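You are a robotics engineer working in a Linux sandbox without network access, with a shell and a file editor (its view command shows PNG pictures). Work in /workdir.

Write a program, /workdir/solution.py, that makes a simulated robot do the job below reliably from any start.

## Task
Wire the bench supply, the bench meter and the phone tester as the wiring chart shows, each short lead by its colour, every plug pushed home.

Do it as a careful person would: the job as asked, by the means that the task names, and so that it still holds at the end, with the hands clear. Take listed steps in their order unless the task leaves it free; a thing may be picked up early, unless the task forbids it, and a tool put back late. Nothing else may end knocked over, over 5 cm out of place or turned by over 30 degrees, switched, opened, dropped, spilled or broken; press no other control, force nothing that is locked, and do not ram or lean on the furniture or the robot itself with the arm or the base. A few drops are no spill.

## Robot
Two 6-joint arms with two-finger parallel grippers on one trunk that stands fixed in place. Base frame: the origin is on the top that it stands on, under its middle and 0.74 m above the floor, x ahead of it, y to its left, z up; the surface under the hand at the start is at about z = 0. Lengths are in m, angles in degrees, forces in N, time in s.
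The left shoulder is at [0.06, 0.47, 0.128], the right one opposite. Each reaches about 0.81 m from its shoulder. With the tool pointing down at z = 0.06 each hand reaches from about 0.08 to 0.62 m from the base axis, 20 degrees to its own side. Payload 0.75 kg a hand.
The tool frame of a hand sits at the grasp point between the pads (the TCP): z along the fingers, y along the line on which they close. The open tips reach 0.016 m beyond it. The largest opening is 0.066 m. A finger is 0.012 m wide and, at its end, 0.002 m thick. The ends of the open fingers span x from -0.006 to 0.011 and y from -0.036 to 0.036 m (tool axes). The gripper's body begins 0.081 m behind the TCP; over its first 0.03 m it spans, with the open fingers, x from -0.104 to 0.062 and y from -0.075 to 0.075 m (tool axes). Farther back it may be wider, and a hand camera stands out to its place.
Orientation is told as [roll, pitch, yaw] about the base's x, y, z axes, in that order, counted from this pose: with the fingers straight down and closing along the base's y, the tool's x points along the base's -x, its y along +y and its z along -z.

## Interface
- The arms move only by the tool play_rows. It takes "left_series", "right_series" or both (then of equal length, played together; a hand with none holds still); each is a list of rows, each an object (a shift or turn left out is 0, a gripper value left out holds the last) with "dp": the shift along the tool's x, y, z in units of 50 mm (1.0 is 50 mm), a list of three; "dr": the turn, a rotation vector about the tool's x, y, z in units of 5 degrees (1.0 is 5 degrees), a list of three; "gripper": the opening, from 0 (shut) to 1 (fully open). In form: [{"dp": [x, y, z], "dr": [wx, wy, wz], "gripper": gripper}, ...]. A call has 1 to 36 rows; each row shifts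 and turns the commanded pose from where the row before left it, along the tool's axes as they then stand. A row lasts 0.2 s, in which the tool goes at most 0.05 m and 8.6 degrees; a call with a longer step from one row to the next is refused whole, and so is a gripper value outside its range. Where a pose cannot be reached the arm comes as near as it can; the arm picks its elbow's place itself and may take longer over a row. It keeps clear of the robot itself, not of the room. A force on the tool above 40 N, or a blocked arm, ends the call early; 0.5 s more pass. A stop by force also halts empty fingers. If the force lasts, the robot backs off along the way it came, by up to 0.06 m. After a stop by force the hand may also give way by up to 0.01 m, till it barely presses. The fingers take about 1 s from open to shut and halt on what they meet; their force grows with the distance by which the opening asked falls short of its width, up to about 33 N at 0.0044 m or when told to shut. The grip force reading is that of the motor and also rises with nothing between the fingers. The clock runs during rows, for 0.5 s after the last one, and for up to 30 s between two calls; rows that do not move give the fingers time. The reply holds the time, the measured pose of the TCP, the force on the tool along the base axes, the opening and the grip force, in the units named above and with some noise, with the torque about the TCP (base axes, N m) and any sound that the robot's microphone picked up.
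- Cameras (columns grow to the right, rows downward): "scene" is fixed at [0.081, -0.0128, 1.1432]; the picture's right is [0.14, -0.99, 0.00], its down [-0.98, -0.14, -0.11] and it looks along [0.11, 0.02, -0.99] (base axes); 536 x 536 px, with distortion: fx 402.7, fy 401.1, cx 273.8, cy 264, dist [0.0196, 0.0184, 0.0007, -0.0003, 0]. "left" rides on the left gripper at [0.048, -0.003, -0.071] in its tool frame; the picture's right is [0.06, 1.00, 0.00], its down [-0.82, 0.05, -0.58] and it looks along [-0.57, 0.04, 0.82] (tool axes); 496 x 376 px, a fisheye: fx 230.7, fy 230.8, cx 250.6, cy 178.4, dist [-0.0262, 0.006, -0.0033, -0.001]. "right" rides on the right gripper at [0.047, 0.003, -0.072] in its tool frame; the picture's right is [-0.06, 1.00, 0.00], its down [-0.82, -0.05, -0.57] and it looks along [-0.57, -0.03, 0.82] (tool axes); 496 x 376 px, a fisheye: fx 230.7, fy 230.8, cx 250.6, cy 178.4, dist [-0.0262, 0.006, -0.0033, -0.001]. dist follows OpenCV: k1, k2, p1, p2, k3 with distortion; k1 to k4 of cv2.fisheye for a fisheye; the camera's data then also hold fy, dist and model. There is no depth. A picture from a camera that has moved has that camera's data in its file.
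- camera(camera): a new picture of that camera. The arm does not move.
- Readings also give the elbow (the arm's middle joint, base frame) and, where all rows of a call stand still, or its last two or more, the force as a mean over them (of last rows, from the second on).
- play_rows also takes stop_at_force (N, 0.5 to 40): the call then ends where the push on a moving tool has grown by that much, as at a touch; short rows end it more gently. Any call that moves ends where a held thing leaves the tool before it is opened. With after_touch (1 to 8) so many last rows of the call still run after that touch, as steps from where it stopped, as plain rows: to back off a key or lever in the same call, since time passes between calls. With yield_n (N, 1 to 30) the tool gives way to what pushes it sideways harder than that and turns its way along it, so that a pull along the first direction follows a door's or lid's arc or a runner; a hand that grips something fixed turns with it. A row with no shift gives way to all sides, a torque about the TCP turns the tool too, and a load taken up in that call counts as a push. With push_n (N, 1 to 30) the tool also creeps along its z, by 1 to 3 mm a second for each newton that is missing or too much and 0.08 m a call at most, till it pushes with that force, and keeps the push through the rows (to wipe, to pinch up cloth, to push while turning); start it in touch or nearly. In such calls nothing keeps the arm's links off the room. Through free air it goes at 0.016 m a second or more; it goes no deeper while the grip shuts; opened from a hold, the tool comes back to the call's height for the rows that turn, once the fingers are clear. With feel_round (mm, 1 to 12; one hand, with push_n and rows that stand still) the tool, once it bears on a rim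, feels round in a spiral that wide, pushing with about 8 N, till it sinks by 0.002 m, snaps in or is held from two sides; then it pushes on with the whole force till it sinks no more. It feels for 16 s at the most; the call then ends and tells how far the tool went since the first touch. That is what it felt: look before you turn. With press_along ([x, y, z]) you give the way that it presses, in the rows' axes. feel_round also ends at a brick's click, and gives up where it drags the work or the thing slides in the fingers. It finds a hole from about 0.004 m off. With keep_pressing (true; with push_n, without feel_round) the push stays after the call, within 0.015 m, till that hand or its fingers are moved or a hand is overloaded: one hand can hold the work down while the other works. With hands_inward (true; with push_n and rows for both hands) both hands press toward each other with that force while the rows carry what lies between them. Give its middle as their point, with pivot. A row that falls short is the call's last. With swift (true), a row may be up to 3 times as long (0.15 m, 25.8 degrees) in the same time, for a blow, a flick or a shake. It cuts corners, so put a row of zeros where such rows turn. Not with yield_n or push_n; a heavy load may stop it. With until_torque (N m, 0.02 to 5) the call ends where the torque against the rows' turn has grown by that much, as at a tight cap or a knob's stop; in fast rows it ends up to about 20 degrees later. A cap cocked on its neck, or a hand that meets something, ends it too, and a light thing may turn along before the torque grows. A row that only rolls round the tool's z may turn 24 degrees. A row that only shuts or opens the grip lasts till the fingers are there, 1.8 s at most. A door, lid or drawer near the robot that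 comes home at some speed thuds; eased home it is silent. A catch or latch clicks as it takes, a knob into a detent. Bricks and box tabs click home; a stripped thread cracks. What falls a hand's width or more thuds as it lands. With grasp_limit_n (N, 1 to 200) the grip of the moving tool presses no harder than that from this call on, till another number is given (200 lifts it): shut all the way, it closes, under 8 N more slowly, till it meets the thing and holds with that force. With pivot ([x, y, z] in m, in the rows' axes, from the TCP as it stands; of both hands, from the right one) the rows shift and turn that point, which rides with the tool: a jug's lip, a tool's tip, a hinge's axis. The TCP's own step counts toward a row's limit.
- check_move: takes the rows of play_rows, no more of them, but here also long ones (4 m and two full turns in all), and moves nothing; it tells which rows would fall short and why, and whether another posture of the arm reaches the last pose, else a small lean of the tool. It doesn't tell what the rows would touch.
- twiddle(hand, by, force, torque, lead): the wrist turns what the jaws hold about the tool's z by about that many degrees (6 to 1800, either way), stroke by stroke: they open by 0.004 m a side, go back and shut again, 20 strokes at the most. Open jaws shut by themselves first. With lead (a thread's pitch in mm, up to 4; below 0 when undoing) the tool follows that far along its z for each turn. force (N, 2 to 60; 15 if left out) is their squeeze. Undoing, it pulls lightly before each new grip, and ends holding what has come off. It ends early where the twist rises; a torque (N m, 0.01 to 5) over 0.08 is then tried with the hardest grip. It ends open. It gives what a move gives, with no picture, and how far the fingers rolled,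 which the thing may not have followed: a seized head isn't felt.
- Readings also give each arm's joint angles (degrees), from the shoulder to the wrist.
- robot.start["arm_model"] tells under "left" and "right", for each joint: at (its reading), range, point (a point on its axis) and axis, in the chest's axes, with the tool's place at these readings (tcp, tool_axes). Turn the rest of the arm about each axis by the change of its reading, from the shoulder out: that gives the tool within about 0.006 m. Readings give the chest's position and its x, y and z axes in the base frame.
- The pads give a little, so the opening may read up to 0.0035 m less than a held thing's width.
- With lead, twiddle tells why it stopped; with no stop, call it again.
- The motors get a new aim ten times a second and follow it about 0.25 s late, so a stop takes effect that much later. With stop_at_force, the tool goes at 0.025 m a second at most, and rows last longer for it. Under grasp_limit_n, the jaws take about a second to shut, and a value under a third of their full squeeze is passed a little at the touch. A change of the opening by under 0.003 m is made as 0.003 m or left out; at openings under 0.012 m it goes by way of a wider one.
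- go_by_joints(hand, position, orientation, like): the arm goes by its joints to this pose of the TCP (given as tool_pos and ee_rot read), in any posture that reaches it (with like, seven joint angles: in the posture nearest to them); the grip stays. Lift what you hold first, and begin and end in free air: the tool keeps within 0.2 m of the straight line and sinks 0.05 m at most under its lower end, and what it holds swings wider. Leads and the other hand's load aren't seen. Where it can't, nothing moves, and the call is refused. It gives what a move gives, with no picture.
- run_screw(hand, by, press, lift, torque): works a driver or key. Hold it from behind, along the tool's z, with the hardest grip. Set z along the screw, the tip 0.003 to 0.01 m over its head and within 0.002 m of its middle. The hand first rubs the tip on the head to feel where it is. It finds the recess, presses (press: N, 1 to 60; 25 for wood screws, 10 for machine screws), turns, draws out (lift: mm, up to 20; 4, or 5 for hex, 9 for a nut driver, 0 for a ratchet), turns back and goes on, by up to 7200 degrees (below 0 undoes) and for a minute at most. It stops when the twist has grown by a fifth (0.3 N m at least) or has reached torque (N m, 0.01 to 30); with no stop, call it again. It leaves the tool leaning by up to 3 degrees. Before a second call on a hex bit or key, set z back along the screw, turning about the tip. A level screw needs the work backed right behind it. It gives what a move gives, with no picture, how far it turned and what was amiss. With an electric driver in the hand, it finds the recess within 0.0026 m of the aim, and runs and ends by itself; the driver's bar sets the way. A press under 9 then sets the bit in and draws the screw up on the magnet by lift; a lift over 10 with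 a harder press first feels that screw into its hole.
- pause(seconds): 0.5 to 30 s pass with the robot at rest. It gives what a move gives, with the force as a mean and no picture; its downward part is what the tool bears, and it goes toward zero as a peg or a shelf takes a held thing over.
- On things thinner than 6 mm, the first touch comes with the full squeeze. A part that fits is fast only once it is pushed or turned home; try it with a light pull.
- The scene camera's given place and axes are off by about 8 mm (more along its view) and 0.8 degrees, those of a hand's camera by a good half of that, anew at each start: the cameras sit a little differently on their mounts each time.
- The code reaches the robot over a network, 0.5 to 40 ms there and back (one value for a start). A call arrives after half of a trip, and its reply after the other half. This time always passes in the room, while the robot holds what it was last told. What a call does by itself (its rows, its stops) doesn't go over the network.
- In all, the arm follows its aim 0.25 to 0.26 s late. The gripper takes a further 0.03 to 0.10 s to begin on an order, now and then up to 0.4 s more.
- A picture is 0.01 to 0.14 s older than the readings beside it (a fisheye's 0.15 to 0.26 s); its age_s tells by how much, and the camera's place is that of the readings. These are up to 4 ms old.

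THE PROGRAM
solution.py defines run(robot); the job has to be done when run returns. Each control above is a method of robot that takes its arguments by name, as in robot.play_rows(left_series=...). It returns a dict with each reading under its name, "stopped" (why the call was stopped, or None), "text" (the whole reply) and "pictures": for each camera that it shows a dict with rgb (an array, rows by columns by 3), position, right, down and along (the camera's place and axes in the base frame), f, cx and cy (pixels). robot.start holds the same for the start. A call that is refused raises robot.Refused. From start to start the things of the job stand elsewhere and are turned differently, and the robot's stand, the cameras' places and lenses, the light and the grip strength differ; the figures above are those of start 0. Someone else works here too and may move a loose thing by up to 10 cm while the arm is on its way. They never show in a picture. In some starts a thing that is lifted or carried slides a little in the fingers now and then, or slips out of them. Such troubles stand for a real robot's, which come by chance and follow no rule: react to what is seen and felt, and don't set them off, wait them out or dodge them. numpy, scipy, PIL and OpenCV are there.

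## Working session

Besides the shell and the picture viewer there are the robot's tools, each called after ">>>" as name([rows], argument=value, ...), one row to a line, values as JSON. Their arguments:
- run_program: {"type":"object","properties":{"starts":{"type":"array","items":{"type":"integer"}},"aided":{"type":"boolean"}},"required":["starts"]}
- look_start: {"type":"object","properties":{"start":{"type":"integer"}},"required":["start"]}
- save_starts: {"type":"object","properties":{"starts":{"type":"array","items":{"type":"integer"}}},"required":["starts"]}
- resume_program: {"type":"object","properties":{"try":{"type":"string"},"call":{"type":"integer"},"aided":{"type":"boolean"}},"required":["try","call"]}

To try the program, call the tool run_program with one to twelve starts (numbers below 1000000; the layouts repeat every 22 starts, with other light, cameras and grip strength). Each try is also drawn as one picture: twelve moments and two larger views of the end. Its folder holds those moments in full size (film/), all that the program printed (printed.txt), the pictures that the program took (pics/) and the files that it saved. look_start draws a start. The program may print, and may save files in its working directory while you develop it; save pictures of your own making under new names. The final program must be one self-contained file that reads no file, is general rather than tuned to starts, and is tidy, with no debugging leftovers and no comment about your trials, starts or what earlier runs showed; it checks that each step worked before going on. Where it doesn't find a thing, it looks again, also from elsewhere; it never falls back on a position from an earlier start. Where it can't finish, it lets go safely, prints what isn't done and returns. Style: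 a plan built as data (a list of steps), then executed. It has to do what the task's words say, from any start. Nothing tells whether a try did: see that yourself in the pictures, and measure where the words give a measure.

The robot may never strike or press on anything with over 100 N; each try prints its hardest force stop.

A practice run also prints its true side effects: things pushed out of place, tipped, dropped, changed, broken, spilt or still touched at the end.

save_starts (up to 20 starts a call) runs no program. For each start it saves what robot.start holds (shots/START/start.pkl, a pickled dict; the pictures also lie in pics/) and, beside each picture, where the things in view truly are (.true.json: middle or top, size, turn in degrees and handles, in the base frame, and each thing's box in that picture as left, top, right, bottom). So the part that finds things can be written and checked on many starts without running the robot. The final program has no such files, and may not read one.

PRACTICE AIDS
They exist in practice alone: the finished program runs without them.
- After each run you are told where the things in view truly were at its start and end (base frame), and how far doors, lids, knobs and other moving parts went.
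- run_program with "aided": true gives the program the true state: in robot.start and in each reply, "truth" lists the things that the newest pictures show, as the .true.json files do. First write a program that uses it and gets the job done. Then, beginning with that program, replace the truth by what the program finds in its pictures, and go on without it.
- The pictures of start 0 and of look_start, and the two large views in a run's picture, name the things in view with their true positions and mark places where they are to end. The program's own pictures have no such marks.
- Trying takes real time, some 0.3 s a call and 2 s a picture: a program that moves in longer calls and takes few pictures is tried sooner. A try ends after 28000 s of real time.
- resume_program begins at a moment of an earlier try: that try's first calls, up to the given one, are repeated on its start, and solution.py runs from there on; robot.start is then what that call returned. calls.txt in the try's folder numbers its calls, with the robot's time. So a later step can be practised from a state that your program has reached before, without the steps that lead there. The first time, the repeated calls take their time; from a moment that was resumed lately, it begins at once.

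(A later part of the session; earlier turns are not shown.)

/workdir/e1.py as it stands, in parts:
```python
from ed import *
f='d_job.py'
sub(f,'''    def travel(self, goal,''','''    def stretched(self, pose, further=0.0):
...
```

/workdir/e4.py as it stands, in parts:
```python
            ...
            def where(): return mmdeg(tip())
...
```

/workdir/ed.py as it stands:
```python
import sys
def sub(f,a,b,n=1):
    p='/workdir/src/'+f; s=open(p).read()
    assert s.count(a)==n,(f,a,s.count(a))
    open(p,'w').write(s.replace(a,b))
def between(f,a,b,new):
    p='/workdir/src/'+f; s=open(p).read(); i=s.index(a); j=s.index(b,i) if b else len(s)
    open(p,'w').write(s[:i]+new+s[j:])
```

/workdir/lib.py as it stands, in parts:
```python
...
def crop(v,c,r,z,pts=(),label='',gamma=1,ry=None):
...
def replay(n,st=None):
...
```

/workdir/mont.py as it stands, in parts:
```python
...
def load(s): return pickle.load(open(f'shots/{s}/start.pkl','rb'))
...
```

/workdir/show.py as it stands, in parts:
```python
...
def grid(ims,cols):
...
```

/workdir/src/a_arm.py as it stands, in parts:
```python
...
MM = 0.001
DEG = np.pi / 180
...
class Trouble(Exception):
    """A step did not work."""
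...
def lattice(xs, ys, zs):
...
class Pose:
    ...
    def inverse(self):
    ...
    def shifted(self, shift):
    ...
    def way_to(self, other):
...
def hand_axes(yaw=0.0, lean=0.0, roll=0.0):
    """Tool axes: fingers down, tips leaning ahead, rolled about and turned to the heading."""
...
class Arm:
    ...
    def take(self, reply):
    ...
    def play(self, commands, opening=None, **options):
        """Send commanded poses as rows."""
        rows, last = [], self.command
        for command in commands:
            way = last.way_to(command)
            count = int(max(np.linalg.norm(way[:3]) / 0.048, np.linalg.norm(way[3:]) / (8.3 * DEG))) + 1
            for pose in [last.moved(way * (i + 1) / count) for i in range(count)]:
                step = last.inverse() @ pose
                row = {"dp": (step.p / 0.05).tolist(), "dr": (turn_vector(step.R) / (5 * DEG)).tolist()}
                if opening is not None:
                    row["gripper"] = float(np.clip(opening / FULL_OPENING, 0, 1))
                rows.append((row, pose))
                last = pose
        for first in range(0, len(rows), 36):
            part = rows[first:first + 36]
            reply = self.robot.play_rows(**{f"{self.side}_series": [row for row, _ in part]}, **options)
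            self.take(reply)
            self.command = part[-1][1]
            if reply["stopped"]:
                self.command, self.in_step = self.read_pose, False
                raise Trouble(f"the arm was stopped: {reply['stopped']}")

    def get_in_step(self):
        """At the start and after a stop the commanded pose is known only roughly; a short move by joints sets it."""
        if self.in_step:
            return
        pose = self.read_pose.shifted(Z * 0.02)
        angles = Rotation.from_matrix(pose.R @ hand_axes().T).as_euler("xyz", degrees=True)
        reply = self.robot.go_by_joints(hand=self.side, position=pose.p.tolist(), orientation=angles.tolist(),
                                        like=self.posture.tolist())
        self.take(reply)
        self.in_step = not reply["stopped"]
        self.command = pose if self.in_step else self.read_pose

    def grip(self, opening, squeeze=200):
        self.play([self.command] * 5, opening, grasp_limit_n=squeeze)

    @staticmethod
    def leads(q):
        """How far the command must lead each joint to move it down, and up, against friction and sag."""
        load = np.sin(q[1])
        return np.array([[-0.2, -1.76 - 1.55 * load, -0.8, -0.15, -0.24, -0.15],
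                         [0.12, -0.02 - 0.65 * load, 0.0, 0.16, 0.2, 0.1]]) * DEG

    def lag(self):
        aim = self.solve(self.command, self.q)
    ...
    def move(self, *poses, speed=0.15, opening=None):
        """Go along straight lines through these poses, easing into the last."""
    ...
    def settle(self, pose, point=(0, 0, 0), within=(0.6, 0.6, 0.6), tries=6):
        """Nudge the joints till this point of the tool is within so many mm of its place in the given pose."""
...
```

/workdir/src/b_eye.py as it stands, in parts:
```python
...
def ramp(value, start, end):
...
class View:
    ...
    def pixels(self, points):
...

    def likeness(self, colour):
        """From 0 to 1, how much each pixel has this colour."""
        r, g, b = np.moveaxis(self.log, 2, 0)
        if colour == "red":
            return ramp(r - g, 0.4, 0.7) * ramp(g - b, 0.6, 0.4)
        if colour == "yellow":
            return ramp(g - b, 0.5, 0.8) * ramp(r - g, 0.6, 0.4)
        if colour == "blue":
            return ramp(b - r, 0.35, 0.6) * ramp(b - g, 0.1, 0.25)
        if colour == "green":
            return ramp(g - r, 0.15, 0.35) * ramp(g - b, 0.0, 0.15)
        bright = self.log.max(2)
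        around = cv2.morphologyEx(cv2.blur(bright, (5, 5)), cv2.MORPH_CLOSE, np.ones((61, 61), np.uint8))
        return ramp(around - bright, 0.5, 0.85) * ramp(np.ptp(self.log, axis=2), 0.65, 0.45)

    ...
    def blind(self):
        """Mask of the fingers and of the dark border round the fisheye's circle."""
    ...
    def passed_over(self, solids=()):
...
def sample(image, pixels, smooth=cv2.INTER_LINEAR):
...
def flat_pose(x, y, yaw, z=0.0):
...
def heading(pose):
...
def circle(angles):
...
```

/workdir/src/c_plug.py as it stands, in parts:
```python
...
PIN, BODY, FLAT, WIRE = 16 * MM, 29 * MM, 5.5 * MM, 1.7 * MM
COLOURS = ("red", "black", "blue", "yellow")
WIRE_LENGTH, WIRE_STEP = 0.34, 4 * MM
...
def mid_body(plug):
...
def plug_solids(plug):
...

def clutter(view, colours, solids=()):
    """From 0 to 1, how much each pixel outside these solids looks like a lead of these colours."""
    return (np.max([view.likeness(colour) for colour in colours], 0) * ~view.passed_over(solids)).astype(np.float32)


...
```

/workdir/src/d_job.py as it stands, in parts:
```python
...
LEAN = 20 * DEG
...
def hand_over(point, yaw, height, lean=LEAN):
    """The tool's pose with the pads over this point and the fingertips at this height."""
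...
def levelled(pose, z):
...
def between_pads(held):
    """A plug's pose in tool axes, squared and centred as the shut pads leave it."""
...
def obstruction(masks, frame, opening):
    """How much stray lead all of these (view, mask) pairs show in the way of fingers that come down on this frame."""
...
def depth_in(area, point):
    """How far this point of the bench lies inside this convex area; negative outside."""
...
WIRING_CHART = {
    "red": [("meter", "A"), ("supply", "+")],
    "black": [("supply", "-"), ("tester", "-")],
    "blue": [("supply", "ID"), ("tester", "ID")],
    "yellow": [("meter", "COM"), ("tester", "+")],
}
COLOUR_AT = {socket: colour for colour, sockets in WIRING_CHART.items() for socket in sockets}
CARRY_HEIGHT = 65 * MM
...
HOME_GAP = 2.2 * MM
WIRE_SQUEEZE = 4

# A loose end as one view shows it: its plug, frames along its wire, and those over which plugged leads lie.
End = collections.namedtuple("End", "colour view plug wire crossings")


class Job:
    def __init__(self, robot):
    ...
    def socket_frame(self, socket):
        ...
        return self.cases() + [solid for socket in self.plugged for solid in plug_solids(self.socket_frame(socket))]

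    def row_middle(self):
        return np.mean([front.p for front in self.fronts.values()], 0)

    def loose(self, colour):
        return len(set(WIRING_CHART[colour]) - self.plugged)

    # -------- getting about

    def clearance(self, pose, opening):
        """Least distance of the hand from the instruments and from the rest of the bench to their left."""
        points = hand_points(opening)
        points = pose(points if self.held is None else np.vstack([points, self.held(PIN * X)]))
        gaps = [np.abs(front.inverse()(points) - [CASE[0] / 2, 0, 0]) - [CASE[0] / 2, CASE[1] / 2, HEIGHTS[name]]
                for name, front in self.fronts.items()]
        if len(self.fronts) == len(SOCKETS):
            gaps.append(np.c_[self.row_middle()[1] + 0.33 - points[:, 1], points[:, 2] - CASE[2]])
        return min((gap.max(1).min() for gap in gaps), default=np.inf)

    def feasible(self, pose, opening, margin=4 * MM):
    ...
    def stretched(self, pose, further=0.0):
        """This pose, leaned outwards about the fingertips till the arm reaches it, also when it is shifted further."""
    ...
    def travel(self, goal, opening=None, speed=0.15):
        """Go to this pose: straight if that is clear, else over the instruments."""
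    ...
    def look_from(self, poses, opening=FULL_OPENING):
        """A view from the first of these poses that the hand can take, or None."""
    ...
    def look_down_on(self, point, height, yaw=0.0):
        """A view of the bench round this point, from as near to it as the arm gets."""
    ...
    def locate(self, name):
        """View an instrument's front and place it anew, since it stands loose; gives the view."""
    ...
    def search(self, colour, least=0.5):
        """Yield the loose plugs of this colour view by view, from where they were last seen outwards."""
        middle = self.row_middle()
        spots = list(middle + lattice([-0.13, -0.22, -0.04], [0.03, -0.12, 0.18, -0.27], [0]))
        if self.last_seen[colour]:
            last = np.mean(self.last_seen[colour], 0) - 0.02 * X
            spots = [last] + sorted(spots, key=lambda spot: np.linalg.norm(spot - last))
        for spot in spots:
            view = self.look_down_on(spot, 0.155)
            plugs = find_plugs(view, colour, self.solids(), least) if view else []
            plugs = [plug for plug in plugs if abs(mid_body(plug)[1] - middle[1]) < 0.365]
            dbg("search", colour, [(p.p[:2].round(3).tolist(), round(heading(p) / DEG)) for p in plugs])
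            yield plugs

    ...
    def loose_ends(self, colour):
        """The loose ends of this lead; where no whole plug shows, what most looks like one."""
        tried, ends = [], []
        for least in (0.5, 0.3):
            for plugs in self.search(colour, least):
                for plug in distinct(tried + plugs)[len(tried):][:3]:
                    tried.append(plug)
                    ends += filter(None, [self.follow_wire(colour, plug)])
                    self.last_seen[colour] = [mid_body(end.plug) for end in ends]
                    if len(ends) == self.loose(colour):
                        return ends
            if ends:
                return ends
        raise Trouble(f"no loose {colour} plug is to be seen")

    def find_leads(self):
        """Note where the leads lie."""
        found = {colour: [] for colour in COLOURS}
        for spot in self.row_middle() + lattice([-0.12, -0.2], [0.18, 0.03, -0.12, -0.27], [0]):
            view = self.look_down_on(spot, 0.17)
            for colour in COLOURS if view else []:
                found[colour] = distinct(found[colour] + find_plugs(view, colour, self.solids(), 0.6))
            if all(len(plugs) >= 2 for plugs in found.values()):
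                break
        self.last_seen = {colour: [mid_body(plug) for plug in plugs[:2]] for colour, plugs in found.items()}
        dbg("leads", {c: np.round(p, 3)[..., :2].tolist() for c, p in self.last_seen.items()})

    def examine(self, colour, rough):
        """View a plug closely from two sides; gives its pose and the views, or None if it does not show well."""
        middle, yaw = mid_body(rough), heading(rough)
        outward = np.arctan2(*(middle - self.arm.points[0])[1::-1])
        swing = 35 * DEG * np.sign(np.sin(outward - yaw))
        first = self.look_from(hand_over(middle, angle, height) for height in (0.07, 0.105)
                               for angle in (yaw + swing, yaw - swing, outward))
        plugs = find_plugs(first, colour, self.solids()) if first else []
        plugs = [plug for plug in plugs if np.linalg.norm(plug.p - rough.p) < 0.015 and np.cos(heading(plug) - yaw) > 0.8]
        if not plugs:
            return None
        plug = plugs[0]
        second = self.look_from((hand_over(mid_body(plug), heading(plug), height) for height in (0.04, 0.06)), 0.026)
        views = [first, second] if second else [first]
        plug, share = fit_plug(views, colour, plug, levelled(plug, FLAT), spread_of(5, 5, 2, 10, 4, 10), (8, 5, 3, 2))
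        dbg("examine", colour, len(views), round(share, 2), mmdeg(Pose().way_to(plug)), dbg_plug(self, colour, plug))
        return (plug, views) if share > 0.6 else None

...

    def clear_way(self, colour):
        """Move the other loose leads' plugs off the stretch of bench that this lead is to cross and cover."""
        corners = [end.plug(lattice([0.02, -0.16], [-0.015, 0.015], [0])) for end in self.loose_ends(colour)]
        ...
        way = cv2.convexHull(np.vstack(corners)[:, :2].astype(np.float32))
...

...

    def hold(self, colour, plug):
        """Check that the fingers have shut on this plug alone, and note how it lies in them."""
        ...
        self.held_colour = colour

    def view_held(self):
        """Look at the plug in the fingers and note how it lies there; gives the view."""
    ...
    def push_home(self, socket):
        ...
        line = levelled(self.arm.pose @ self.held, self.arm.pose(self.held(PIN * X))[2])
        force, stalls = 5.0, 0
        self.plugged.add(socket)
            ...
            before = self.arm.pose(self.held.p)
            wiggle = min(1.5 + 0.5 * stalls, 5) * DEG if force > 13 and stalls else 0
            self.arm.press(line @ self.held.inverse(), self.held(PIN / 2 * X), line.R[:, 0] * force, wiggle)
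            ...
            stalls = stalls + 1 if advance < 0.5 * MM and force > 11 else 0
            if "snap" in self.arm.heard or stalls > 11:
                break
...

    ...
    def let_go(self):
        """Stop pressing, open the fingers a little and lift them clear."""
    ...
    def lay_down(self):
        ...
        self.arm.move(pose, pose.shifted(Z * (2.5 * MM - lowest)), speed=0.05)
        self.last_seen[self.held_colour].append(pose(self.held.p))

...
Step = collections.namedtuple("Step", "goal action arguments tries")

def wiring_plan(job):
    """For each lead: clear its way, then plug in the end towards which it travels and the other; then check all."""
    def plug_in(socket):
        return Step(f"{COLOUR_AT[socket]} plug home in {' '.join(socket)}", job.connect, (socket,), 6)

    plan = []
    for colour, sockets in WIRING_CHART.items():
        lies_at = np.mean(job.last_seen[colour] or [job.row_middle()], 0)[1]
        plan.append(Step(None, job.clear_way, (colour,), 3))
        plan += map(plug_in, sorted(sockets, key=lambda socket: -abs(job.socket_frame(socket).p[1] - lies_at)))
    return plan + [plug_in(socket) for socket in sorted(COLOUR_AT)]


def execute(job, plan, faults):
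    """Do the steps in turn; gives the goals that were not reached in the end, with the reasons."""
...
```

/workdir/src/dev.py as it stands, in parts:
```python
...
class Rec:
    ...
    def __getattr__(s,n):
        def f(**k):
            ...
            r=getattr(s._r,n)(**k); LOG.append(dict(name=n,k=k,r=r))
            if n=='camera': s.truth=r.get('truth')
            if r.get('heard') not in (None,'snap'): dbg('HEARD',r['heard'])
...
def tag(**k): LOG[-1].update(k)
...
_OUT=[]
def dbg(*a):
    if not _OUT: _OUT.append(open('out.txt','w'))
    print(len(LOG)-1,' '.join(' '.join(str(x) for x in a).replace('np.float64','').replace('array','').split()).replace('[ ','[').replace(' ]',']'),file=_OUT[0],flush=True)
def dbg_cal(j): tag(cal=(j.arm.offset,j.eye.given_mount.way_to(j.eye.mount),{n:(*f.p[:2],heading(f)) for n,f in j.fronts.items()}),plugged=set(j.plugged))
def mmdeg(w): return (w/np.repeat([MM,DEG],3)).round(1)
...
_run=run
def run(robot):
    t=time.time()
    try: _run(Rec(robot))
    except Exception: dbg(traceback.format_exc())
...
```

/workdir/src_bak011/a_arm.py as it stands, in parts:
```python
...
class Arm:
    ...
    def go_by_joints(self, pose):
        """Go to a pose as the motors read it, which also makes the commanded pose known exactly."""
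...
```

View /workdir/v/o.png

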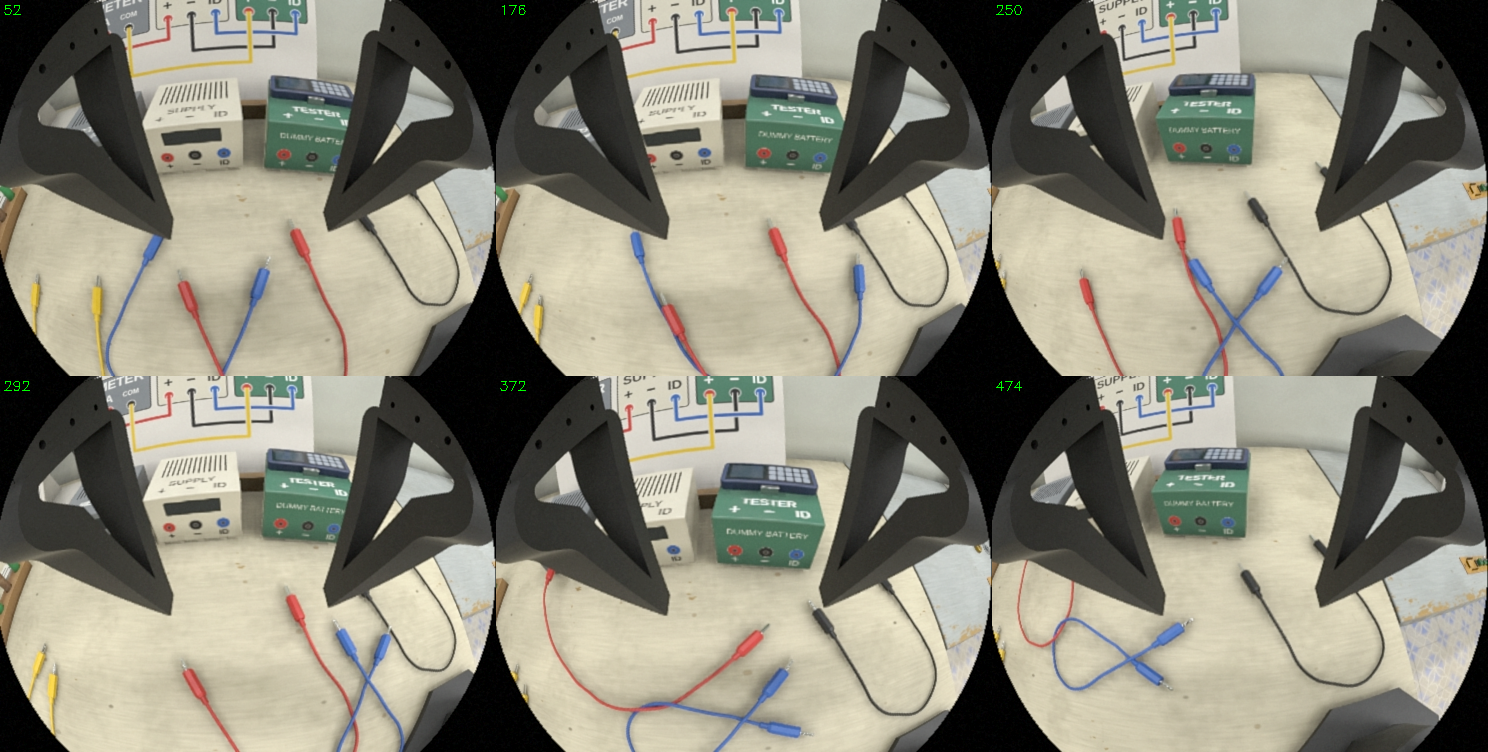

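```bash
cd /workdir && ls shots/0 shots/0/pics; cat > t38.py <<'E'
import json,glob,cv2,numpy as np
from show import grid
C={'red':(0,0,255),'blue':(255,80,0),'yellow':(0,190,230),'black':(0,0,0)}
ims=[]
for s in range(22):
    T=json.load(open(glob.glob(f'shots/{s}/pics/*scene.true.json')[0])); T=T if isinstance(T,list) else T.get('things',T)
    im=np.full((200,300,3),255,np.uint8); dy=[t for t in T if 'leaflet' in t['name'] or 'cradle' in t['name']][0]['centre'][1]-.37
    px=lambda p:(int((0.2-p[1]+dy)*380),int((0.52-p[0])*380))
    for x in (.1,.2,.3): cv2.line(im,px((x,1)),px((x,-1)),(220,220,220))
    for y in (.1,0,-.1,-.2,-.3,-.4): cv2.line(im,px((0,y+dy)),px((1,y+dy)),(220,220,220) if y else (150,150,150))
    for t in T:
        if t['name'] in('bench supply','bench meter','phone tester'):
            a=np.radians(t['yaw']+90); R=np.array([[np.cos(a),-np.sin(a)],[np.sin(a),np.cos(a)]])
            cv2.polylines(im,[np.array([px(t['centre'][:2]+R@np.array(c)) for c in [(-.055,-.058),(-.055,.058),(.055,.058),(.055,-.058)]])],True,(90,90,90))
    for c in ('red','black','blue','yellow'):
        P=[t for t in T if t['name']==c+' test plug']
        if len(P)<2: continue
        a,b=[np.array(p['centre'][:2]) for p in P]; m=(a+b)/2; u=(a-b)/2; r=np.linalg.norm(u); d=np.array([u[1],-u[0]])/r; d*=np.sign(d[0])
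        pts=[a]+[m-d*.107+u*np.cos(t)-d*r*np.sin(t) for t in np.linspace(0,np.pi,9)]+[b]
        cv2.polylines(im,[np.array([px(p) for p in pts])],False,C[c],1,cv2.LINE_AA)
        for p in (a,b): cv2.line(im,px(p+d*.01),px(p-d*.018),C[c],4)
    cv2.circle(im,px((.06,-.47)),22,(99,99,99),1); cv2.circle(im,px((0,0)),12,(99,99,99),1)
    cv2.putText(im,str(s),(3,14),0,.5,(0,120,0),1); cv2.rectangle(im,(0,0),(299,199),(0,0,0)); ims.append(im)
cv2.imwrite('v/o.png',grid(ims,5))
E
python3 t38.py
```

```text
shots/0:
pics
start.pkl

shots/0/pics:
000_left.json
000_left.png
000_left.true.json
000_right.json
000_right.png
000_right.true.json
000_scene.json
000_scene.png
000_scene.true.json
```

View /workdir/v/o.png

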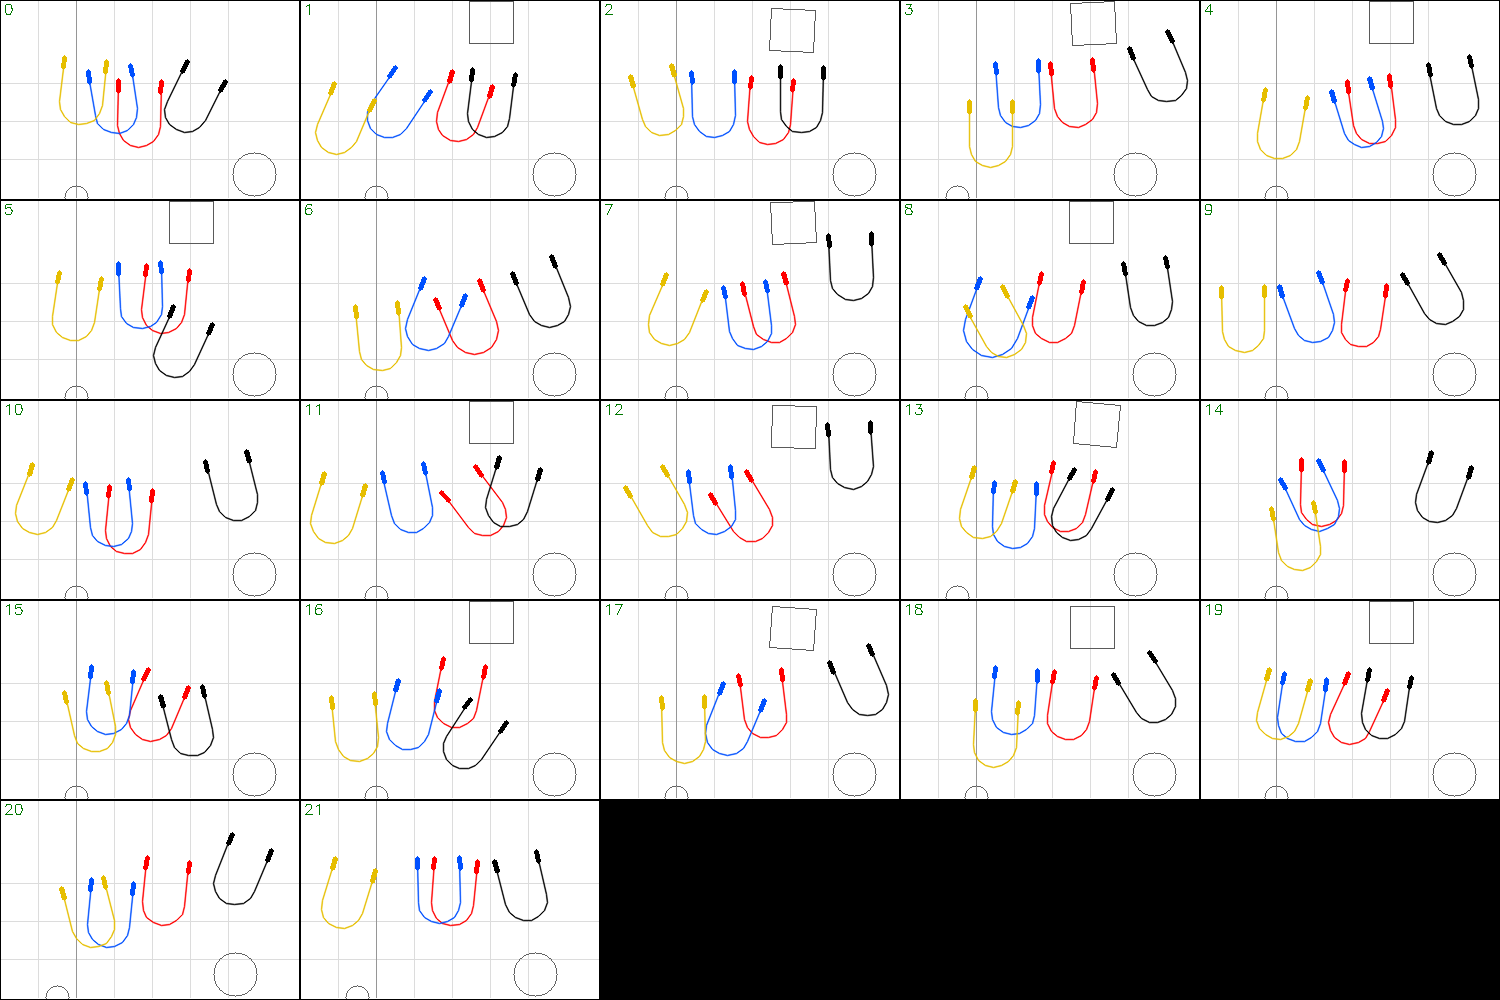

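```bash
cd /workdir && cat > t39.py <<'E'
from lib import *
L,V,T=replay(13,3)
seen={}
for v in V.values():
    for t in v.truth or []:
        if 'plug' not in t['name'] and 'lead' not in t['name']: seen[t['name'],round(t.get('centre',t.get('top'))[1],1)]=t
for k,t in seen.items():
    c=t.get('centre',t.get('top'))
    if c[1]<.3: print(t['name'],c,t.get('size'),t.get('yaw'))
v=V[569]; own=clutter(v,['blue']); px=v.pixels(v.plug(lattice(np.arange(-40,-140,-8),np.arange(-8,9),[-4])*MM)); print(sample(own,px[None]).reshape(-1,17).max(1).round(2), sample(cv2.GaussianBlur(own,(0,0),.6),px[None]).reshape(-1,17).max(1).round(2))
E
python3 t39.py; cat t34.py | head -30
```

```text
phone tester [0.461, -0.359, 0.047] [0.116, 0.11, 0.093] -89.0
bench supply [0.462, -0.22, 0.04] [0.116, 0.11, 0.08] -90.0
bench meter [0.462, -0.086, 0.04] [0.116, 0.11, 0.08] -90.0
green cell [0.377, 0.14, 0.038] [0.018, 0.018, 0.065] -90.0
rusty cell [0.334, 0.14, 0.038] [0.018, 0.018, 0.065] -90.0
wiring chart [0.62, -0.22, 0.14] [0.42, 0.155, 0.279] -90.0
wooden cell stand [0.291, 0.14, 0.011] [0.04, 0.216, 0.022] -90.0
steel thumb nut [0.485, -0.86, 0.006] [0.02, 0.02, 0.011] -90.0
[0.06 0.39 0.34 0.38 0.36 0.39 0.51 0.44 0.43 0.5  0.   0.56 0.78] [0.05 0.27 0.25 0.27 0.25 0.29 0.39 0.35 0.35 0.42 0.   0.44 0.57]
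from lib import *
ims=[]
for st,ks in ((17,[350]),(16,[515,568]),(12,[387,384,396]),(7,[382]),(6,[219]),(1,[])):
    L,V,T=replay(12,st)
    if st==1: ks=[k for k,l in T if 'search blue' in l][:1]
    for k in ks:
        v=V[k]; sol=[f(CASE_CORNERS) for f in v.fronts.values()]+[s for so in v.plugged for s in plug_solids(v.fronts[so[0]]@Pose(p=socket_point(*so)))]
        A,B,lab=[np.zeros(2)],[np.zeros(2)],''
        for c in COLOURS:
            pl={COLOUR_AT[s] for s in v.plugged}-{c}
            P=find_plugs(v,c,sol)
            if st==12 and c=='blue' and not P: P=[V[393].plug]
            for p in P:
                t=time.time(); w=trace_wire(v,c,p,42); n=pinned_length(v,c,w,pl); lab+=f' {c[:3]}{len(w)}/{n}'
                A+=[v.pixels(f.p) for f in w[n:]]; B+=[v.pixels(f.p) for f in w[:n]]
        ims.append(whole(v,f'{st} {k}'+lab,.86,[A,B]))
print(time.time()-t)
cv2.imwrite('v/o.png',grid(ims,3))
```

```bash
cd /workdir && cp -r src src_bak013 && cat > e2.py <<'E'
from ed import *
f='b_eye.py'
sub(f,'''    def likeness(self, colour):
        """From 0 to 1, how much each pixel has this colour."""
        r, g, b = np.moveaxis(self.log, 2, 0)
''','''    def likeness(self, colour, sharpen=0.0):
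        """From 0 to 1, how much each pixel has this colour; sharpening brings out thin wires."""
        log = self.log + sharpen * (self.log - cv2.GaussianBlur(self.log, (0, 0), 3))
        r, g, b = np.moveaxis(log, 2, 0)
''')
sub(f,"bright = self.log.max(2)\n        around","bright = log.max(2)\n        around")
sub(f,"np.ptp(self.log, axis=2)","np.ptp(log, axis=2)")
f='c_plug.py'
between(f,'def clutter(',None,'''def clutter(view, colours, solids=(), sharpen=0.0):
    """From 0 to 1, how much each pixel outside these solids looks like a lead of these colours."""
    likeness = np.max([view.likeness(colour, sharpen) for colour in colours], 0)
    return (likeness * ~view.passed_over(solids)).astype(np.float32)


def trace_wire(view, colour, plug, count):
    """Frames along the wire behind this plug, x towards the plug, followed also where something hides it."""
    own = clutter(view, [colour], sharpen=1)
    hidden = cv2.dilate(clutter(view, set(COLOURS) - {colour}, sharpen=1), None)
    prices = 1.4 - np.max([1.7 * cv2.GaussianBlur(own, (0, 0), 0.6), 0.9 * hidden, 1.1 * view.passed_over()], 0)
    prices, bends = prices.astype(np.float32), np.r_[-55, -35, -24:25:6, 35, 55] * DEG
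    paths = np.array([[(*plug(np.array([-38, aside, 0]) * MM)[:2], heading(plug))] for aside in range(-4, 5)])
    costs = 0.1 * np.abs(np.arange(-4, 5))
    for _ in range(count):
        x, y, yaw = paths[:, -1].T[..., None]
        yaw = yaw + bends
        ends = np.stack([x - WIRE_STEP * np.cos(yaw), y - WIRE_STEP * np.sin(yaw), yaw], -1)
        price = np.mean([sample(prices, view.pixels((share * ends + (1 - share) * paths[:, -1:]) * [1, 1, 0] + WIRE * Z))
                         for share in (0.5, 1)], 0)
        retraced = (np.linalg.norm(ends[:, :, None, :2] - paths[:, None, :-2, :2], axis=3) < WIRE_STEP).any(2)
        costs, ends = np.ravel(costs[:, None] + price + 2 * retraced + 1.2 * bends ** 2), ends.reshape(-1, 3)
        order = costs.argsort()
        cells = (ends[order] / [1.5 * MM, 1.5 * MM, 12 * DEG]).round() @ [1e8, 1e4, 1]
        kept = order[np.sort(np.unique(cells, return_index=True)[1])[:400]]
        paths, costs = np.concatenate([paths[kept // len(bends)], ends[kept, None]], 1), costs[kept]
    frames = [flat_pose(*place, WIRE) for place in paths[0]]
    shown = np.flatnonzero(sample(own, view.pixels([[frame.p for frame in frames]]))[0] > 0.4)
    return frames[:shown[-1] + 1] if len(shown) > 2 else []


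def crossings(view, colour, wire, colours):
    """The numbers of this wire's frames over which a lead of these colours lies."""
    if not wire or not colours:
        return []
    pixels = view.pixels([frame(lattice(np.arange(4), [-1, 0, 1], [0]) * MM) for frame in wire])
    own, over = (sample(clutter(view, some, sharpen=1), pixels).reshape(len(wire), 4, 3).max(2)
                 for some in ([colour], colours))
    return np.flatnonzero(((own < 0.35) & (over > 0.5)).any(1)).tolist()
''')
E
python3 e2.py; cat > t40.py <<'E'
from lib import *
ims=[]
for st,ks in ((3,[566,569,714]),(6,[881,509,849]),(17,[None]),(1,[None])):
    L,V,T=replay(13,st)
    if ks==[None]: ks=[k for k,l in T if 'wire b' in l][-1:]
    for k in ks:
        v=V[k]; c=v.colour; pl={COLOUR_AT[s] for s in v.plugged}-{c}
        t=time.time(); w=trace_wire(v,c,v.plug,38); n=crossings(v,c,w,pl); t=time.time()-t
        ims.append(crop(v,(248,130),130,1.4,[[np.zeros(2)]+[v.pixels(f.p) for f in w],[np.zeros(2)]+[v.pixels(w[i].p) for i in n]],f'{st} {k} {c} {len(w)} {n}',.9))
print(t)
cv2.imwrite('v/o.png',grid(ims,4))
E
python3 t40.py
```

```text
0.27785396575927734
```

View /workdir/v/o.png

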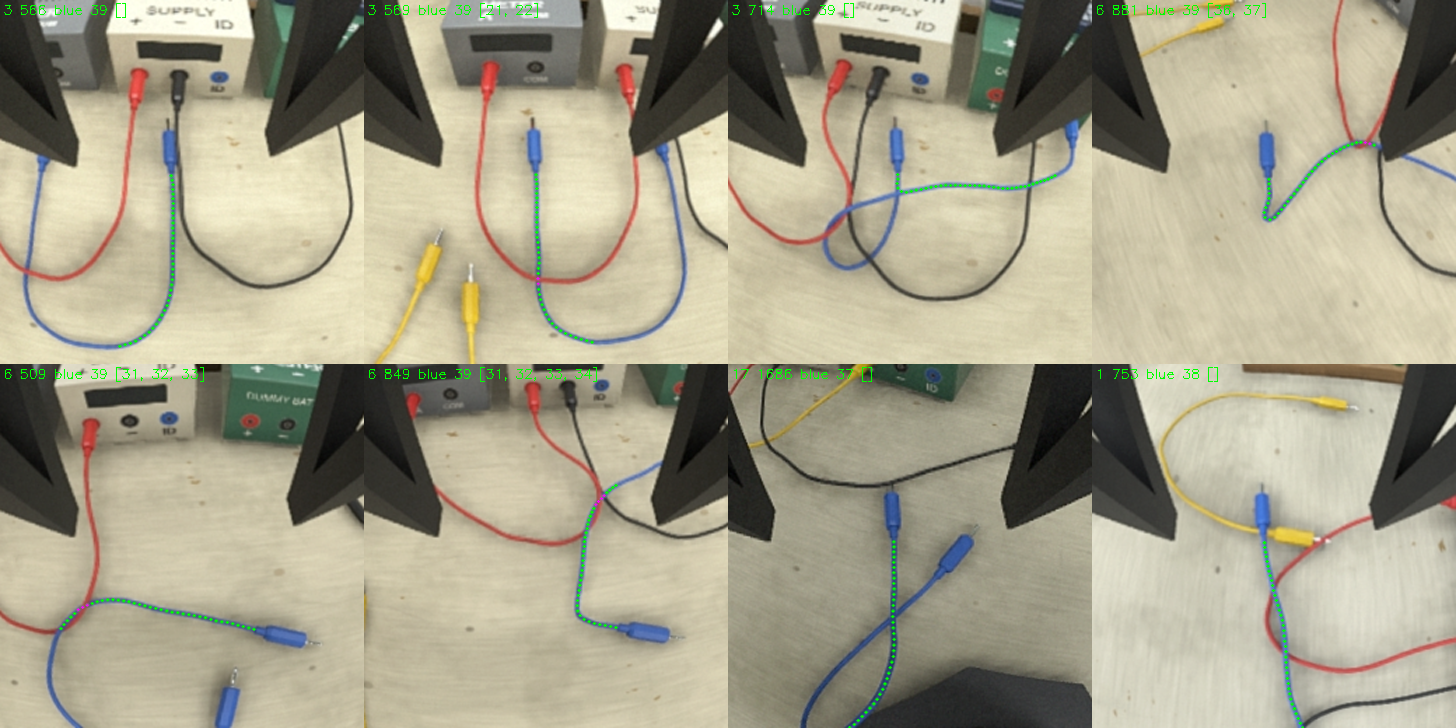

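```bash
cd /workdir && cat > e3.py <<'E'
from ed import *
f='c_plug.py'
sub(f,'''    prices = 1.4 - np.max([1.7 * cv2.GaussianBlur(own, (0, 0), 0.6), 0.9 * hidden, 1.1 * view.passed_over()], 0)
    prices, bends = prices.astype(np.float32), np.r_[-55, -35, -24:25:6, 35, 55] * DEG
''','''    likely = np.max([ramp(cv2.GaussianBlur(own, (0, 0), 0.6), 0, 0.85), 0.72 * hidden, 0.76 * view.passed_over()], 0)
    prices, bends = 1.5 * (1 - likely.astype(np.float32)), np.r_[-100, -60, -24:25:6, 60, 100] * DEG
    bend_prices = np.where(np.abs(bends) < 30 * DEG, 1.2 * bends ** 2, 4.5)
''')
sub(f,"2 * retraced + 1.2 * bends ** 2","2 * retraced + bend_prices")

f='a_arm.py'
sub(f,'''            if reply["stopped"]:
                self.command, self.in_step = self.read_pose, False
                raise Trouble(f"the arm was stopped: {reply['stopped']}")
''','''            if reply["stopped"] or "hand out of reach" in reply["text"]:
                self.command, self.in_step = self.read_pose, False
                raise Trouble(reply["stopped"] or "the arm fell short of its aim")
''')
between(f,'''        if self.in_step:
            return
''','''    @staticmethod''','''        for rise in (0.02, 0.05):
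            pose = self.read_pose.shifted(Z * rise)
            angles = Rotation.from_matrix(pose.R @ hand_axes().T).as_euler("xyz", degrees=True)
            if not self.in_step:
                with contextlib.suppress(self.robot.Refused):
                    reply = self.robot.go_by_joints(hand=self.side, position=pose.p.tolist(),
                                                    orientation=angles.tolist(), like=self.posture.tolist())
                    self.take(reply)
                    self.in_step = not reply["stopped"]
                    self.command = pose if self.in_step else self.read_pose

    def grip(self, opening):
        self.play([self.command] * 5, opening)

''')

f='d_job.py'
sub(f,'WIRE_SQUEEZE = 4\n','WIRE_PINCH = 2.2 * MM\n')
sub(f,'''End = collections.namedtuple("End", "colour view plug wire crossings")
''','''End = collections.namedtuple("End", "colour view plug wire crossings")
# A way to take a plug; `ready` tells whether it then lies in the fingers as a socket needs it.
Grip = collections.namedtuple("Grip", "colour plug pose opening ready")
''')
sub(f,'''        """Least distance of the hand from the instruments and from the rest of the bench to their left."""''',
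'''        """Least distance of the hand from the instruments, from the things to their left and from the robot's body."""''')
sub(f,'''        return min((gap.max(1).min() for gap in gaps), default=np.inf)
''','''        to_shoulder = np.linalg.norm(points - self.arm.points[1], axis=1).min() - 0.085
        to_mast = np.linalg.norm(points[:, :2], axis=1).min() - 0.04
        return min(to_shoulder, to_mast, *(gap.max(1).min() for gap in gaps))
''')
sub(f,'''            last = np.mean(self.last_seen[colour], 0) - 0.02 * X''','''            last = self.lies_at(colour) - 0.02 * X''')
sub(f,'''    # -------- getting about
''','''    def lies_at(self, colour):
        return np.mean([mid_body(plug) for plug in self.last_seen[colour]] or [self.row_middle()], 0)

    # -------- getting about
''')
sub(f,"self.last_seen[colour] = [mid_body(end.plug) for end in ends]","self.last_seen[colour] = [end.plug for end in ends]")
sub(f,'''            if ends:
                return ends
        raise''','''            if ends:
                return ends
            for name, _ in self.plugged.intersection(WIRING_CHART[colour]):
                self.locate(name)
        raise''')
sub(f,'''{colour: [mid_body(plug) for plug in plugs[:2]] for colour, plugs in found.items()}''','''{colour: plugs[:2] for colour, plugs in found.items()}''')
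sub(f,'''{c: np.round(p, 3)[..., :2].tolist() for c, p in self.last_seen.items()}''','''{c: [q.p[:2].round(3).tolist() for q in p] for c, p in self.last_seen.items()}''')
between(f,'    def clear_way(','    def hold(','''    def taken_area(self, colour):
        """The stretch of bench on which the leads that are wired before this one lie, and will lie when plugged in."""
        corners, angles = [self.row_middle() + 0.2 * X], np.linspace(0, np.pi, 7)[:, None]
        for other in itertools.takewhile(colour.__ne__, WIRING_CHART):
            first, second = (self.socket_frame(socket).p for socket in WIRING_CHART[other])
            across = (first + second) / 2 + 0.6 * (first - second) * np.cos(angles)
            corners += [across + 0.2 * X, across - X * (0.11 + 0.06 * np.sin(angles))]
            corners += [plug(lattice([0.02, -0.15], [-0.012, 0.012], [0])) for plug in self.last_seen[other]]
        return cv2.convexHull(np.vstack(corners)[:, :2].astype(np.float32))

    def set_aside(self, colour, room):
        """Lay this lead's plugs beside the area that the earlier leads take, with so much room between."""
        area = self.taken_area(colour)
        for index, margin in [(0, room + 0.05), (-1, room + 0.015)]:
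            ends = sorted(self.loose_ends(colour), key=lambda end: depth_in(area, mid_body(end.plug)))
            depths = [depth_in(area, mid_body(end.plug)) for end in ends]
            if depths[-1] < -room:
                return
            if depths[index] > 0.015 - margin:
                self.move_end(ends[index], self.find_grip(ends[index], 12), margin)

    def unpin(self, colour):
        """Pull this lead's plugs out from under leads that are plugged in; gives its loose ends."""
        for pulls in itertools.count():
            ends = self.loose_ends(colour)
            pinned = [end for end in ends if end.crossings and end.crossings[0] < 30]
            if not pinned or pulls == 3:
                return ends
            self.move_end(pinned[0])

    def move_end(self, end, grip=None, margin=0.015):
        """Lay a loose end on a free spot, taking it by this grip on its plug, else by its wire."""
        if grip is None:
            return self.move_by_wire(end, margin)
        held = between_pads(grip.pose.inverse() @ grip.plug)
        spot, goal = self.free_spot(end, margin, lambda spot: spot @ held.inverse())
        self.pick_up(grip)
        self.last_seen[end.colour].append(spot)
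        over = goal.shifted(Z * 0.075 - spot.R[:, 0] * 0.02)
        self.travel(over, speed=0.07)
        self.arm.move(over.shifted(Z * -0.045), goal.shifted(Z * 0.008), goal.shifted(Z * 0.002), speed=0.05)
        self.let_go()

    def move_by_wire(self, end, margin):
        masks = [(end.view, clutter(end.view, set(COLOURS) - {end.colour}, self.cases(), sharpen=1))]
        opening, grips = 15 * MM, []
        for (number, frame), flip in itertools.product(list(enumerate(end.wire))[4:-2], (0, np.pi)):
            frame = flat_pose(*frame.p[:2], np.arctan2(*(end.wire[number - 2].p - end.wire[number + 2].p)[1::-1]))
            pose = self.stretched(hand_over(frame.p, heading(frame) + flip, 0, 0), Z * (0.06 + number * WIRE_STEP))
            if self.feasible(pose, opening):
                beyond = sum(crossing > number - 4 for crossing in end.crossings[:1] + end.crossings[-1:])
                cost = obstruction(masks, frame, opening) + number + 40 * beyond + flip + self.dice.uniform(0, 3)
                grips.append((cost, number * WIRE_STEP, flip, frame, pose))
        if not grips:
            raise Trouble(f"the {end.colour} lead cannot be gripped where it lies")
        cost, length, flip, frame, pose = min(grips, key=lambda grip: grip[0])
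        dbg("pull", end.colour, round(cost), round(length / MM), flip > 0)

        def hand_for(spot):
            upright = hand_over(spot(-(0.038 + length) * X), heading(spot) + flip, 0, 0)
            return self.stretched(upright, spot.R[:, 0] * length + Z * (0.06 + length))

        spot, goal = self.free_spot(end, margin, hand_for, length)
        # The light pinch lets a snagged wire slide through before an instrument is dragged along.
        self.grasp(pose, opening, WIRE_PINCH)
        dbg("width", self.arm.width)
        if self.arm.width > 5 * MM:
            raise Trouble(f"the fingers did not get the {end.colour} wire alone")
        self.forget(end.colour, end.plug)
        self.last_seen[end.colour].append(spot)
        drawn = pose.shifted(Z * 0.012 - frame.R[:, 0] * 0.045)
        path = [pose.shifted(Z * 0.008)]
        if self.feasible(drawn, opening) and self.has_slack(end.colour, drawn.p, length):
            path.append(drawn)
        self.arm.move(*path, path[-1].shifted(Z * (0.04 + length)), speed=0.05)
        ahead = spot.R[:, 0] * length
        self.travel(goal.shifted(ahead + Z * (0.05 + length)), speed=0.07)
        self.arm.move(goal.shifted(0.35 * ahead + Z * (0.025 + 0.6 * length)), goal.shifted(Z * 0.004), speed=0.05)
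        self.let_go()

    def forget(self, colour, plug):
        self.last_seen[colour] = sorted(self.last_seen[colour], key=lambda seen: np.linalg.norm(seen.p - plug.p))[1:]

    def has_slack(self, colour, point, spent):
        """Whether this lead, less so much wire, reaches easily from the socket that it sits in to this point."""
        return all(np.linalg.norm(point - self.socket_frame(socket).p) < WIRE_LENGTH - spent - 0.06
                   for socket in self.plugged.intersection(WIRING_CHART[colour]))

    def free_spot(self, end, margin, hand_for, spent=0.0):
        """A pose on free bench for this end's plug, this far off the earlier leads' area, and the hand's pose for it."""
        area, root, spots = self.taken_area(end.colour), end.wire[-1].p, []
        span = np.linalg.norm(end.plug.p - root)
        for point in self.row_middle() + lattice(np.arange(-0.24, -0.04, 0.012), np.arange(-0.31, 0.31, 0.012), [0]):
            trailing = np.arctan2(*(point - root)[1::-1])
            effort = 1.5 * np.linalg.norm(point - end.plug.p) + 3 * max(0, span - np.linalg.norm(point - root))
            for yaw in np.arange(-80, 81, 20) * DEG:
                spot = flat_pose(*point[:2], yaw, FLAT)
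                inside = sum(weight * max(0, margin + depth_in(area, spot(along * X)))
                             for weight, along in [(12, -0.015), (4, -0.08)])
                spots.append((effort + inside + 0.15 * abs(yaw - trailing) + 0.03 * abs(yaw), spot))

        def cheapest(options):
            for _, spot in sorted(options, key=lambda option: option[0]):
                if self.feasible(hand_over(mid_body(spot), heading(spot), 0), 0.026, 0.012):
                    goal = hand_for(spot)
                    if self.has_slack(end.colour, goal.p, spent):
                        if all(self.feasible(goal.shifted(Z * rise), 0.022) for rise in (0, 0.08)):
                            return spot, goal
            raise Trouble(f"there is no free spot for the {end.colour} plug")

        view = self.look_down_on(mid_body(cheapest(spots)[0]) - 0.02 * X, 0.16) or end.view
        mask = np.where(view.blind(), 0, clutter(view, COLOURS, plug_solids(end.plug), sharpen=1) - np.float32(0.03))
        around = lattice(np.arange(-40, 19, 2), np.arange(-18, 19, 2), [-3, 8]) * MM
        spots = sorted(spots, key=lambda option: option[0])[:4000]
        strays = [0.03 + sample(mask, view.pixels(spot(around))[None]).mean() for _, spot in spots]
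        spot, goal = cheapest([(cost + 1.5 * np.sqrt(max(stray, 0)), spot) for (cost, spot), stray in zip(spots, strays)])
        dbg("spot", end.colour, end.plug.p[:2].round(3), round(heading(end.plug) / DEG), "to", spot.p[:2].round(3), round(heading(spot) / DEG), dbg_plug(self, end.colour, spot) and "")
        return spot, goal

    # -------- picking a plug up

    def find_grip(self, end, tolerated):
        """A grip on this end's plug with no more than so much stray lead in the fingers' way, or None."""
        plug, views = self.examine(end.colour, end.plug)
        if plug is None:
            return None
        others, cases = set(COLOURS) - {end.colour}, self.cases()
        masks = [(view, np.maximum(clutter(view, others, cases), clutter(view, [end.colour], cases + plug_solids(plug))))
                 for view in views]
        pitch = np.clip(np.arcsin(plug.R[2, 0]), -10 * DEG, 10 * DEG)
        for number, (lean, flip) in enumerate([(LEAN + pitch, 0), (0, 0), (0, np.pi), (LEAN, np.pi)]):
            options = []
            for behind, (opening, aside) in itertools.product((14, 11.5, 17, 20), [(22, 0), (19, 2), (19, -2), (15.5, 0)]):
                point = plug(np.array([-behind, aside, 0]) * MM)
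                pose = hand_over(point, heading(plug) + flip, max(1 * MM, point[2] - 5 * MM), lean)
                if all(self.feasible(pose.shifted(Z * rise), opening * MM, 2.5 * MM) for rise in (0, 0.06)):
                    stray = obstruction(masks, flat_pose(*point[:2], heading(plug)), opening * MM)
                    options.append((stray + 0.3 * abs(behind - 14) + 0.2 * (22 - opening), pose, opening * MM))
            cost, pose, opening = min(options, key=lambda option: option[0], default=(np.inf, None, None))
            dbg("grips", number, round(cost, 1))
            if cost < tolerated:
                return Grip(end.colour, plug, pose, opening, number == 0)
        return None

    def grasp(self, pose, opening, shut=0.0):
        """Come down to this pose from above and shut the fingers."""
        self.travel(pose.shifted(Z * 0.036), opening)
        self.arm.grip(opening)
        self.arm.move(pose.shifted(Z * 0.013), speed=0.04)
        self.arm.settle(pose.shifted(Z * 0.013), within=(1, 1, 2), tries=3)
        self.arm.move(pose, speed=0.03)
        self.arm.settle(pose, within=(1, 1, 0.6))
        dbg("grasp", mmdeg(pose.way_to(self.arm.pose)))
        self.arm.grip(shut)

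    def pick_up(self, grip):
        self.grasp(grip.pose, grip.opening)
        self.hold(grip.colour, grip.plug)
        self.forget(grip.colour, grip.plug)
        # Drawn back a little, the pin comes out from under any lead that lies across it.
        raised = self.arm.pose.shifted(Z * 0.008)
        drawn = raised.shifted(Z * 0.004 - levelled(grip.plug, 0).R[:, 0] * 0.028)
        way = [raised, drawn] if self.feasible(drawn, self.arm.width) else [raised]
        self.arm.move(*way, way[-1].shifted(Z * (CARRY_HEIGHT - way[-1](self.held.p)[2])), speed=0.05)

    def fetch(self, socket):
        """Pick up a loose plug for this socket, laying it elsewhere first where it cannot be gripped as it lies."""
        colour = COLOUR_AT[socket]
        side = np.sign(sum(self.socket_frame(socket).p[1] - self.socket_frame(end).p[1] for end in WIRING_CHART[colour]))
        for moves in range(5):
            ends = self.unpin(colour)
            leftward = sum(end.plug.R[:, 1] for end in ends)
            end = max(ends, key=lambda end: side * end.plug(-0.04 * X) @ leftward)
            grip = self.find_grip(end, 8 + 4 * moves)
            if grip and grip.ready:
                self.pick_up(grip)
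                return self.view_held()
            self.move_end(end, grip)
        raise Trouble(f"the {colour} plug does not come clear")

''')
sub(f,'''gives its pose and the views, or None if it does not show well."""''','''gives its pose, or None if it does not show well, and the views."""''')
sub(f,'''        if not plugs:
            return None
        plug = plugs[0]''','''        if not plugs:
            return None, []
        plug = plugs[0]''')
sub(f,"return (plug, views) if share > 0.6 else None","return plug if share > 0.6 else None, views")
sub(f,'''        second = self.look_from((hand_over(mid_body(plug), heading(plug), height) for height in (0.04, 0.06)), 0.026)''',
'''        second = self.look_from((hand_over(mid_body(plug), heading(plug) + flip, height)
                                 for flip in (0, np.pi) for height in (0.04, 0.06)), 0.026)''')
sub(f,"force, stalls = 5.0, 0","force, stalls, strained = 5.0, 0, 0")
sub(f,"min(1.5 + 0.5 * stalls, 5)","min(1.5 + 0.5 * stalls, 3)")
sub(f,'''            if "snap" in self.arm.heard or stalls > 11:''','''            strained += force > 19
            if "snap" in self.arm.heard or stalls > 10 or strained > 8:''')
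sub(f,"self.last_seen[self.held_colour].append(pose(self.held.p))","self.last_seen[self.held_colour].append(pose @ self.held)")
between(f,'def wiring_plan','def execute','''def wiring_plan(job):
    """Sort the leads apart, plug in each one's end towards which it travels and then the other, and check all."""
    def plug_in(socket):
        return Step(f"{COLOUR_AT[socket]} plug home in {' '.join(socket)}", job.connect, (socket,), 6)

    # The lead that comes last leaves room for the one before it.
    plan = [Step(None, job.set_aside, (colour, room), 3) for colour, room in zip(reversed(WIRING_CHART), (0.055, 0, 0))]
    for colour, sockets in WIRING_CHART.items():
        lies_at = job.lies_at(colour)[1]
        plan += map(plug_in, sorted(sockets, key=lambda socket: -abs(job.socket_frame(socket).p[1] - lies_at)))
    return plan + [plug_in(socket) for socket in sorted(COLOUR_AT)]


''')
sub('dev.py','''def dbg(*a):
''','''def dbg(*a):
    if a[0]=='==' and REC: REC[0].camera(camera='scene'); tag(step=str(a[1]))
''')
sub('dev.py','''_OUT=[]''','''_OUT=[];REC=[]''')
sub('dev.py','''try: _run(Rec(robot))''','''try: REC.append(Rec(robot)); _run(REC[0])''')
sub('dev.py','''if n=='camera': s.truth''','''if n=='camera' and k['camera']=='right': s.truth''')
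E
python3 e3.py && sh mk.sh && python3 t40.py && cat > t41.py <<'E'
from lib import *
def dbg(*a): print(*a)
def dbg_plug(*a): return ''
for st in (6,17):
    L,V,T=replay(13,st)
    class R: start=L[0]['r']
    j=Job(R); print(j.arm.points[1]); j.fronts=V[min(k for k in V if k>40)].fronts
    E={c:[V[k] for k,l in T if 'wire '+c in l][:2] for c in COLOURS}
    j.last_seen={c:[v.plug for v in E[c]] for c in COLOURS}; j.look_down_on=lambda *a:None
    print(depth_in(j.taken_area('red'),(.3,0)))
    for c,room in (('yellow',.055),('blue',0)):
        A=j.taken_area(c); ends=sorted([End(c,v,v.plug,trace_wire(v,c,v.plug,38),[]) for v in E[c]],key=lambda e:depth_in(A,mid_body(e.plug)))
        for e,m in zip(ends,(.05,.015)):
            held=between_pads(hand_over(mid_body(e.plug),heading(e.plug),.001).inverse()@e.plug); t=time.time()
            j.free_spot(e,m+room,lambda s:s@held.inverse()); print(round(depth_in(A,mid_body(e.plug)),3),round(time.time()-t,1))
p=flat_pose(.3,0,.3,FLAT); g=hand_over(mid_body(p),.3+np.pi,.001,0); h=between_pads(g.inverse()@p); print(mmdeg(g.way_to(p@h.inverse())))
E
python3 t41.py
```

```text
0.2838776111602783
[ 0.0598 -0.4698  0.1281]
-0.3293191690674343Traceback (most recent call last):
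  File "/workdir/t41.py", line 15, in <module>
    j.free_spot(e,m+room,lambda s:s@held.inverse()); print(round(depth_in(A,mid_body(e.plug)),3),round(time.time()-t,1))
    ~~~~~~~~~~~^^^^^^^^^^^^^^^^^^^^^^^^^^^^^^^^^^^^
  File "/workdir/src/d_job.py", line 435, in free_spot
    dbg("spot", end.colour, end.plug.p[:2].round(3), round(heading(end.plug) / DEG), "to", spot.p[:2].round(3), round(heading(spot) / DEG), dbg_plug(self, end.colour, spot) and "")
    ^^^
NameError: name 'dbg' is not defined
```

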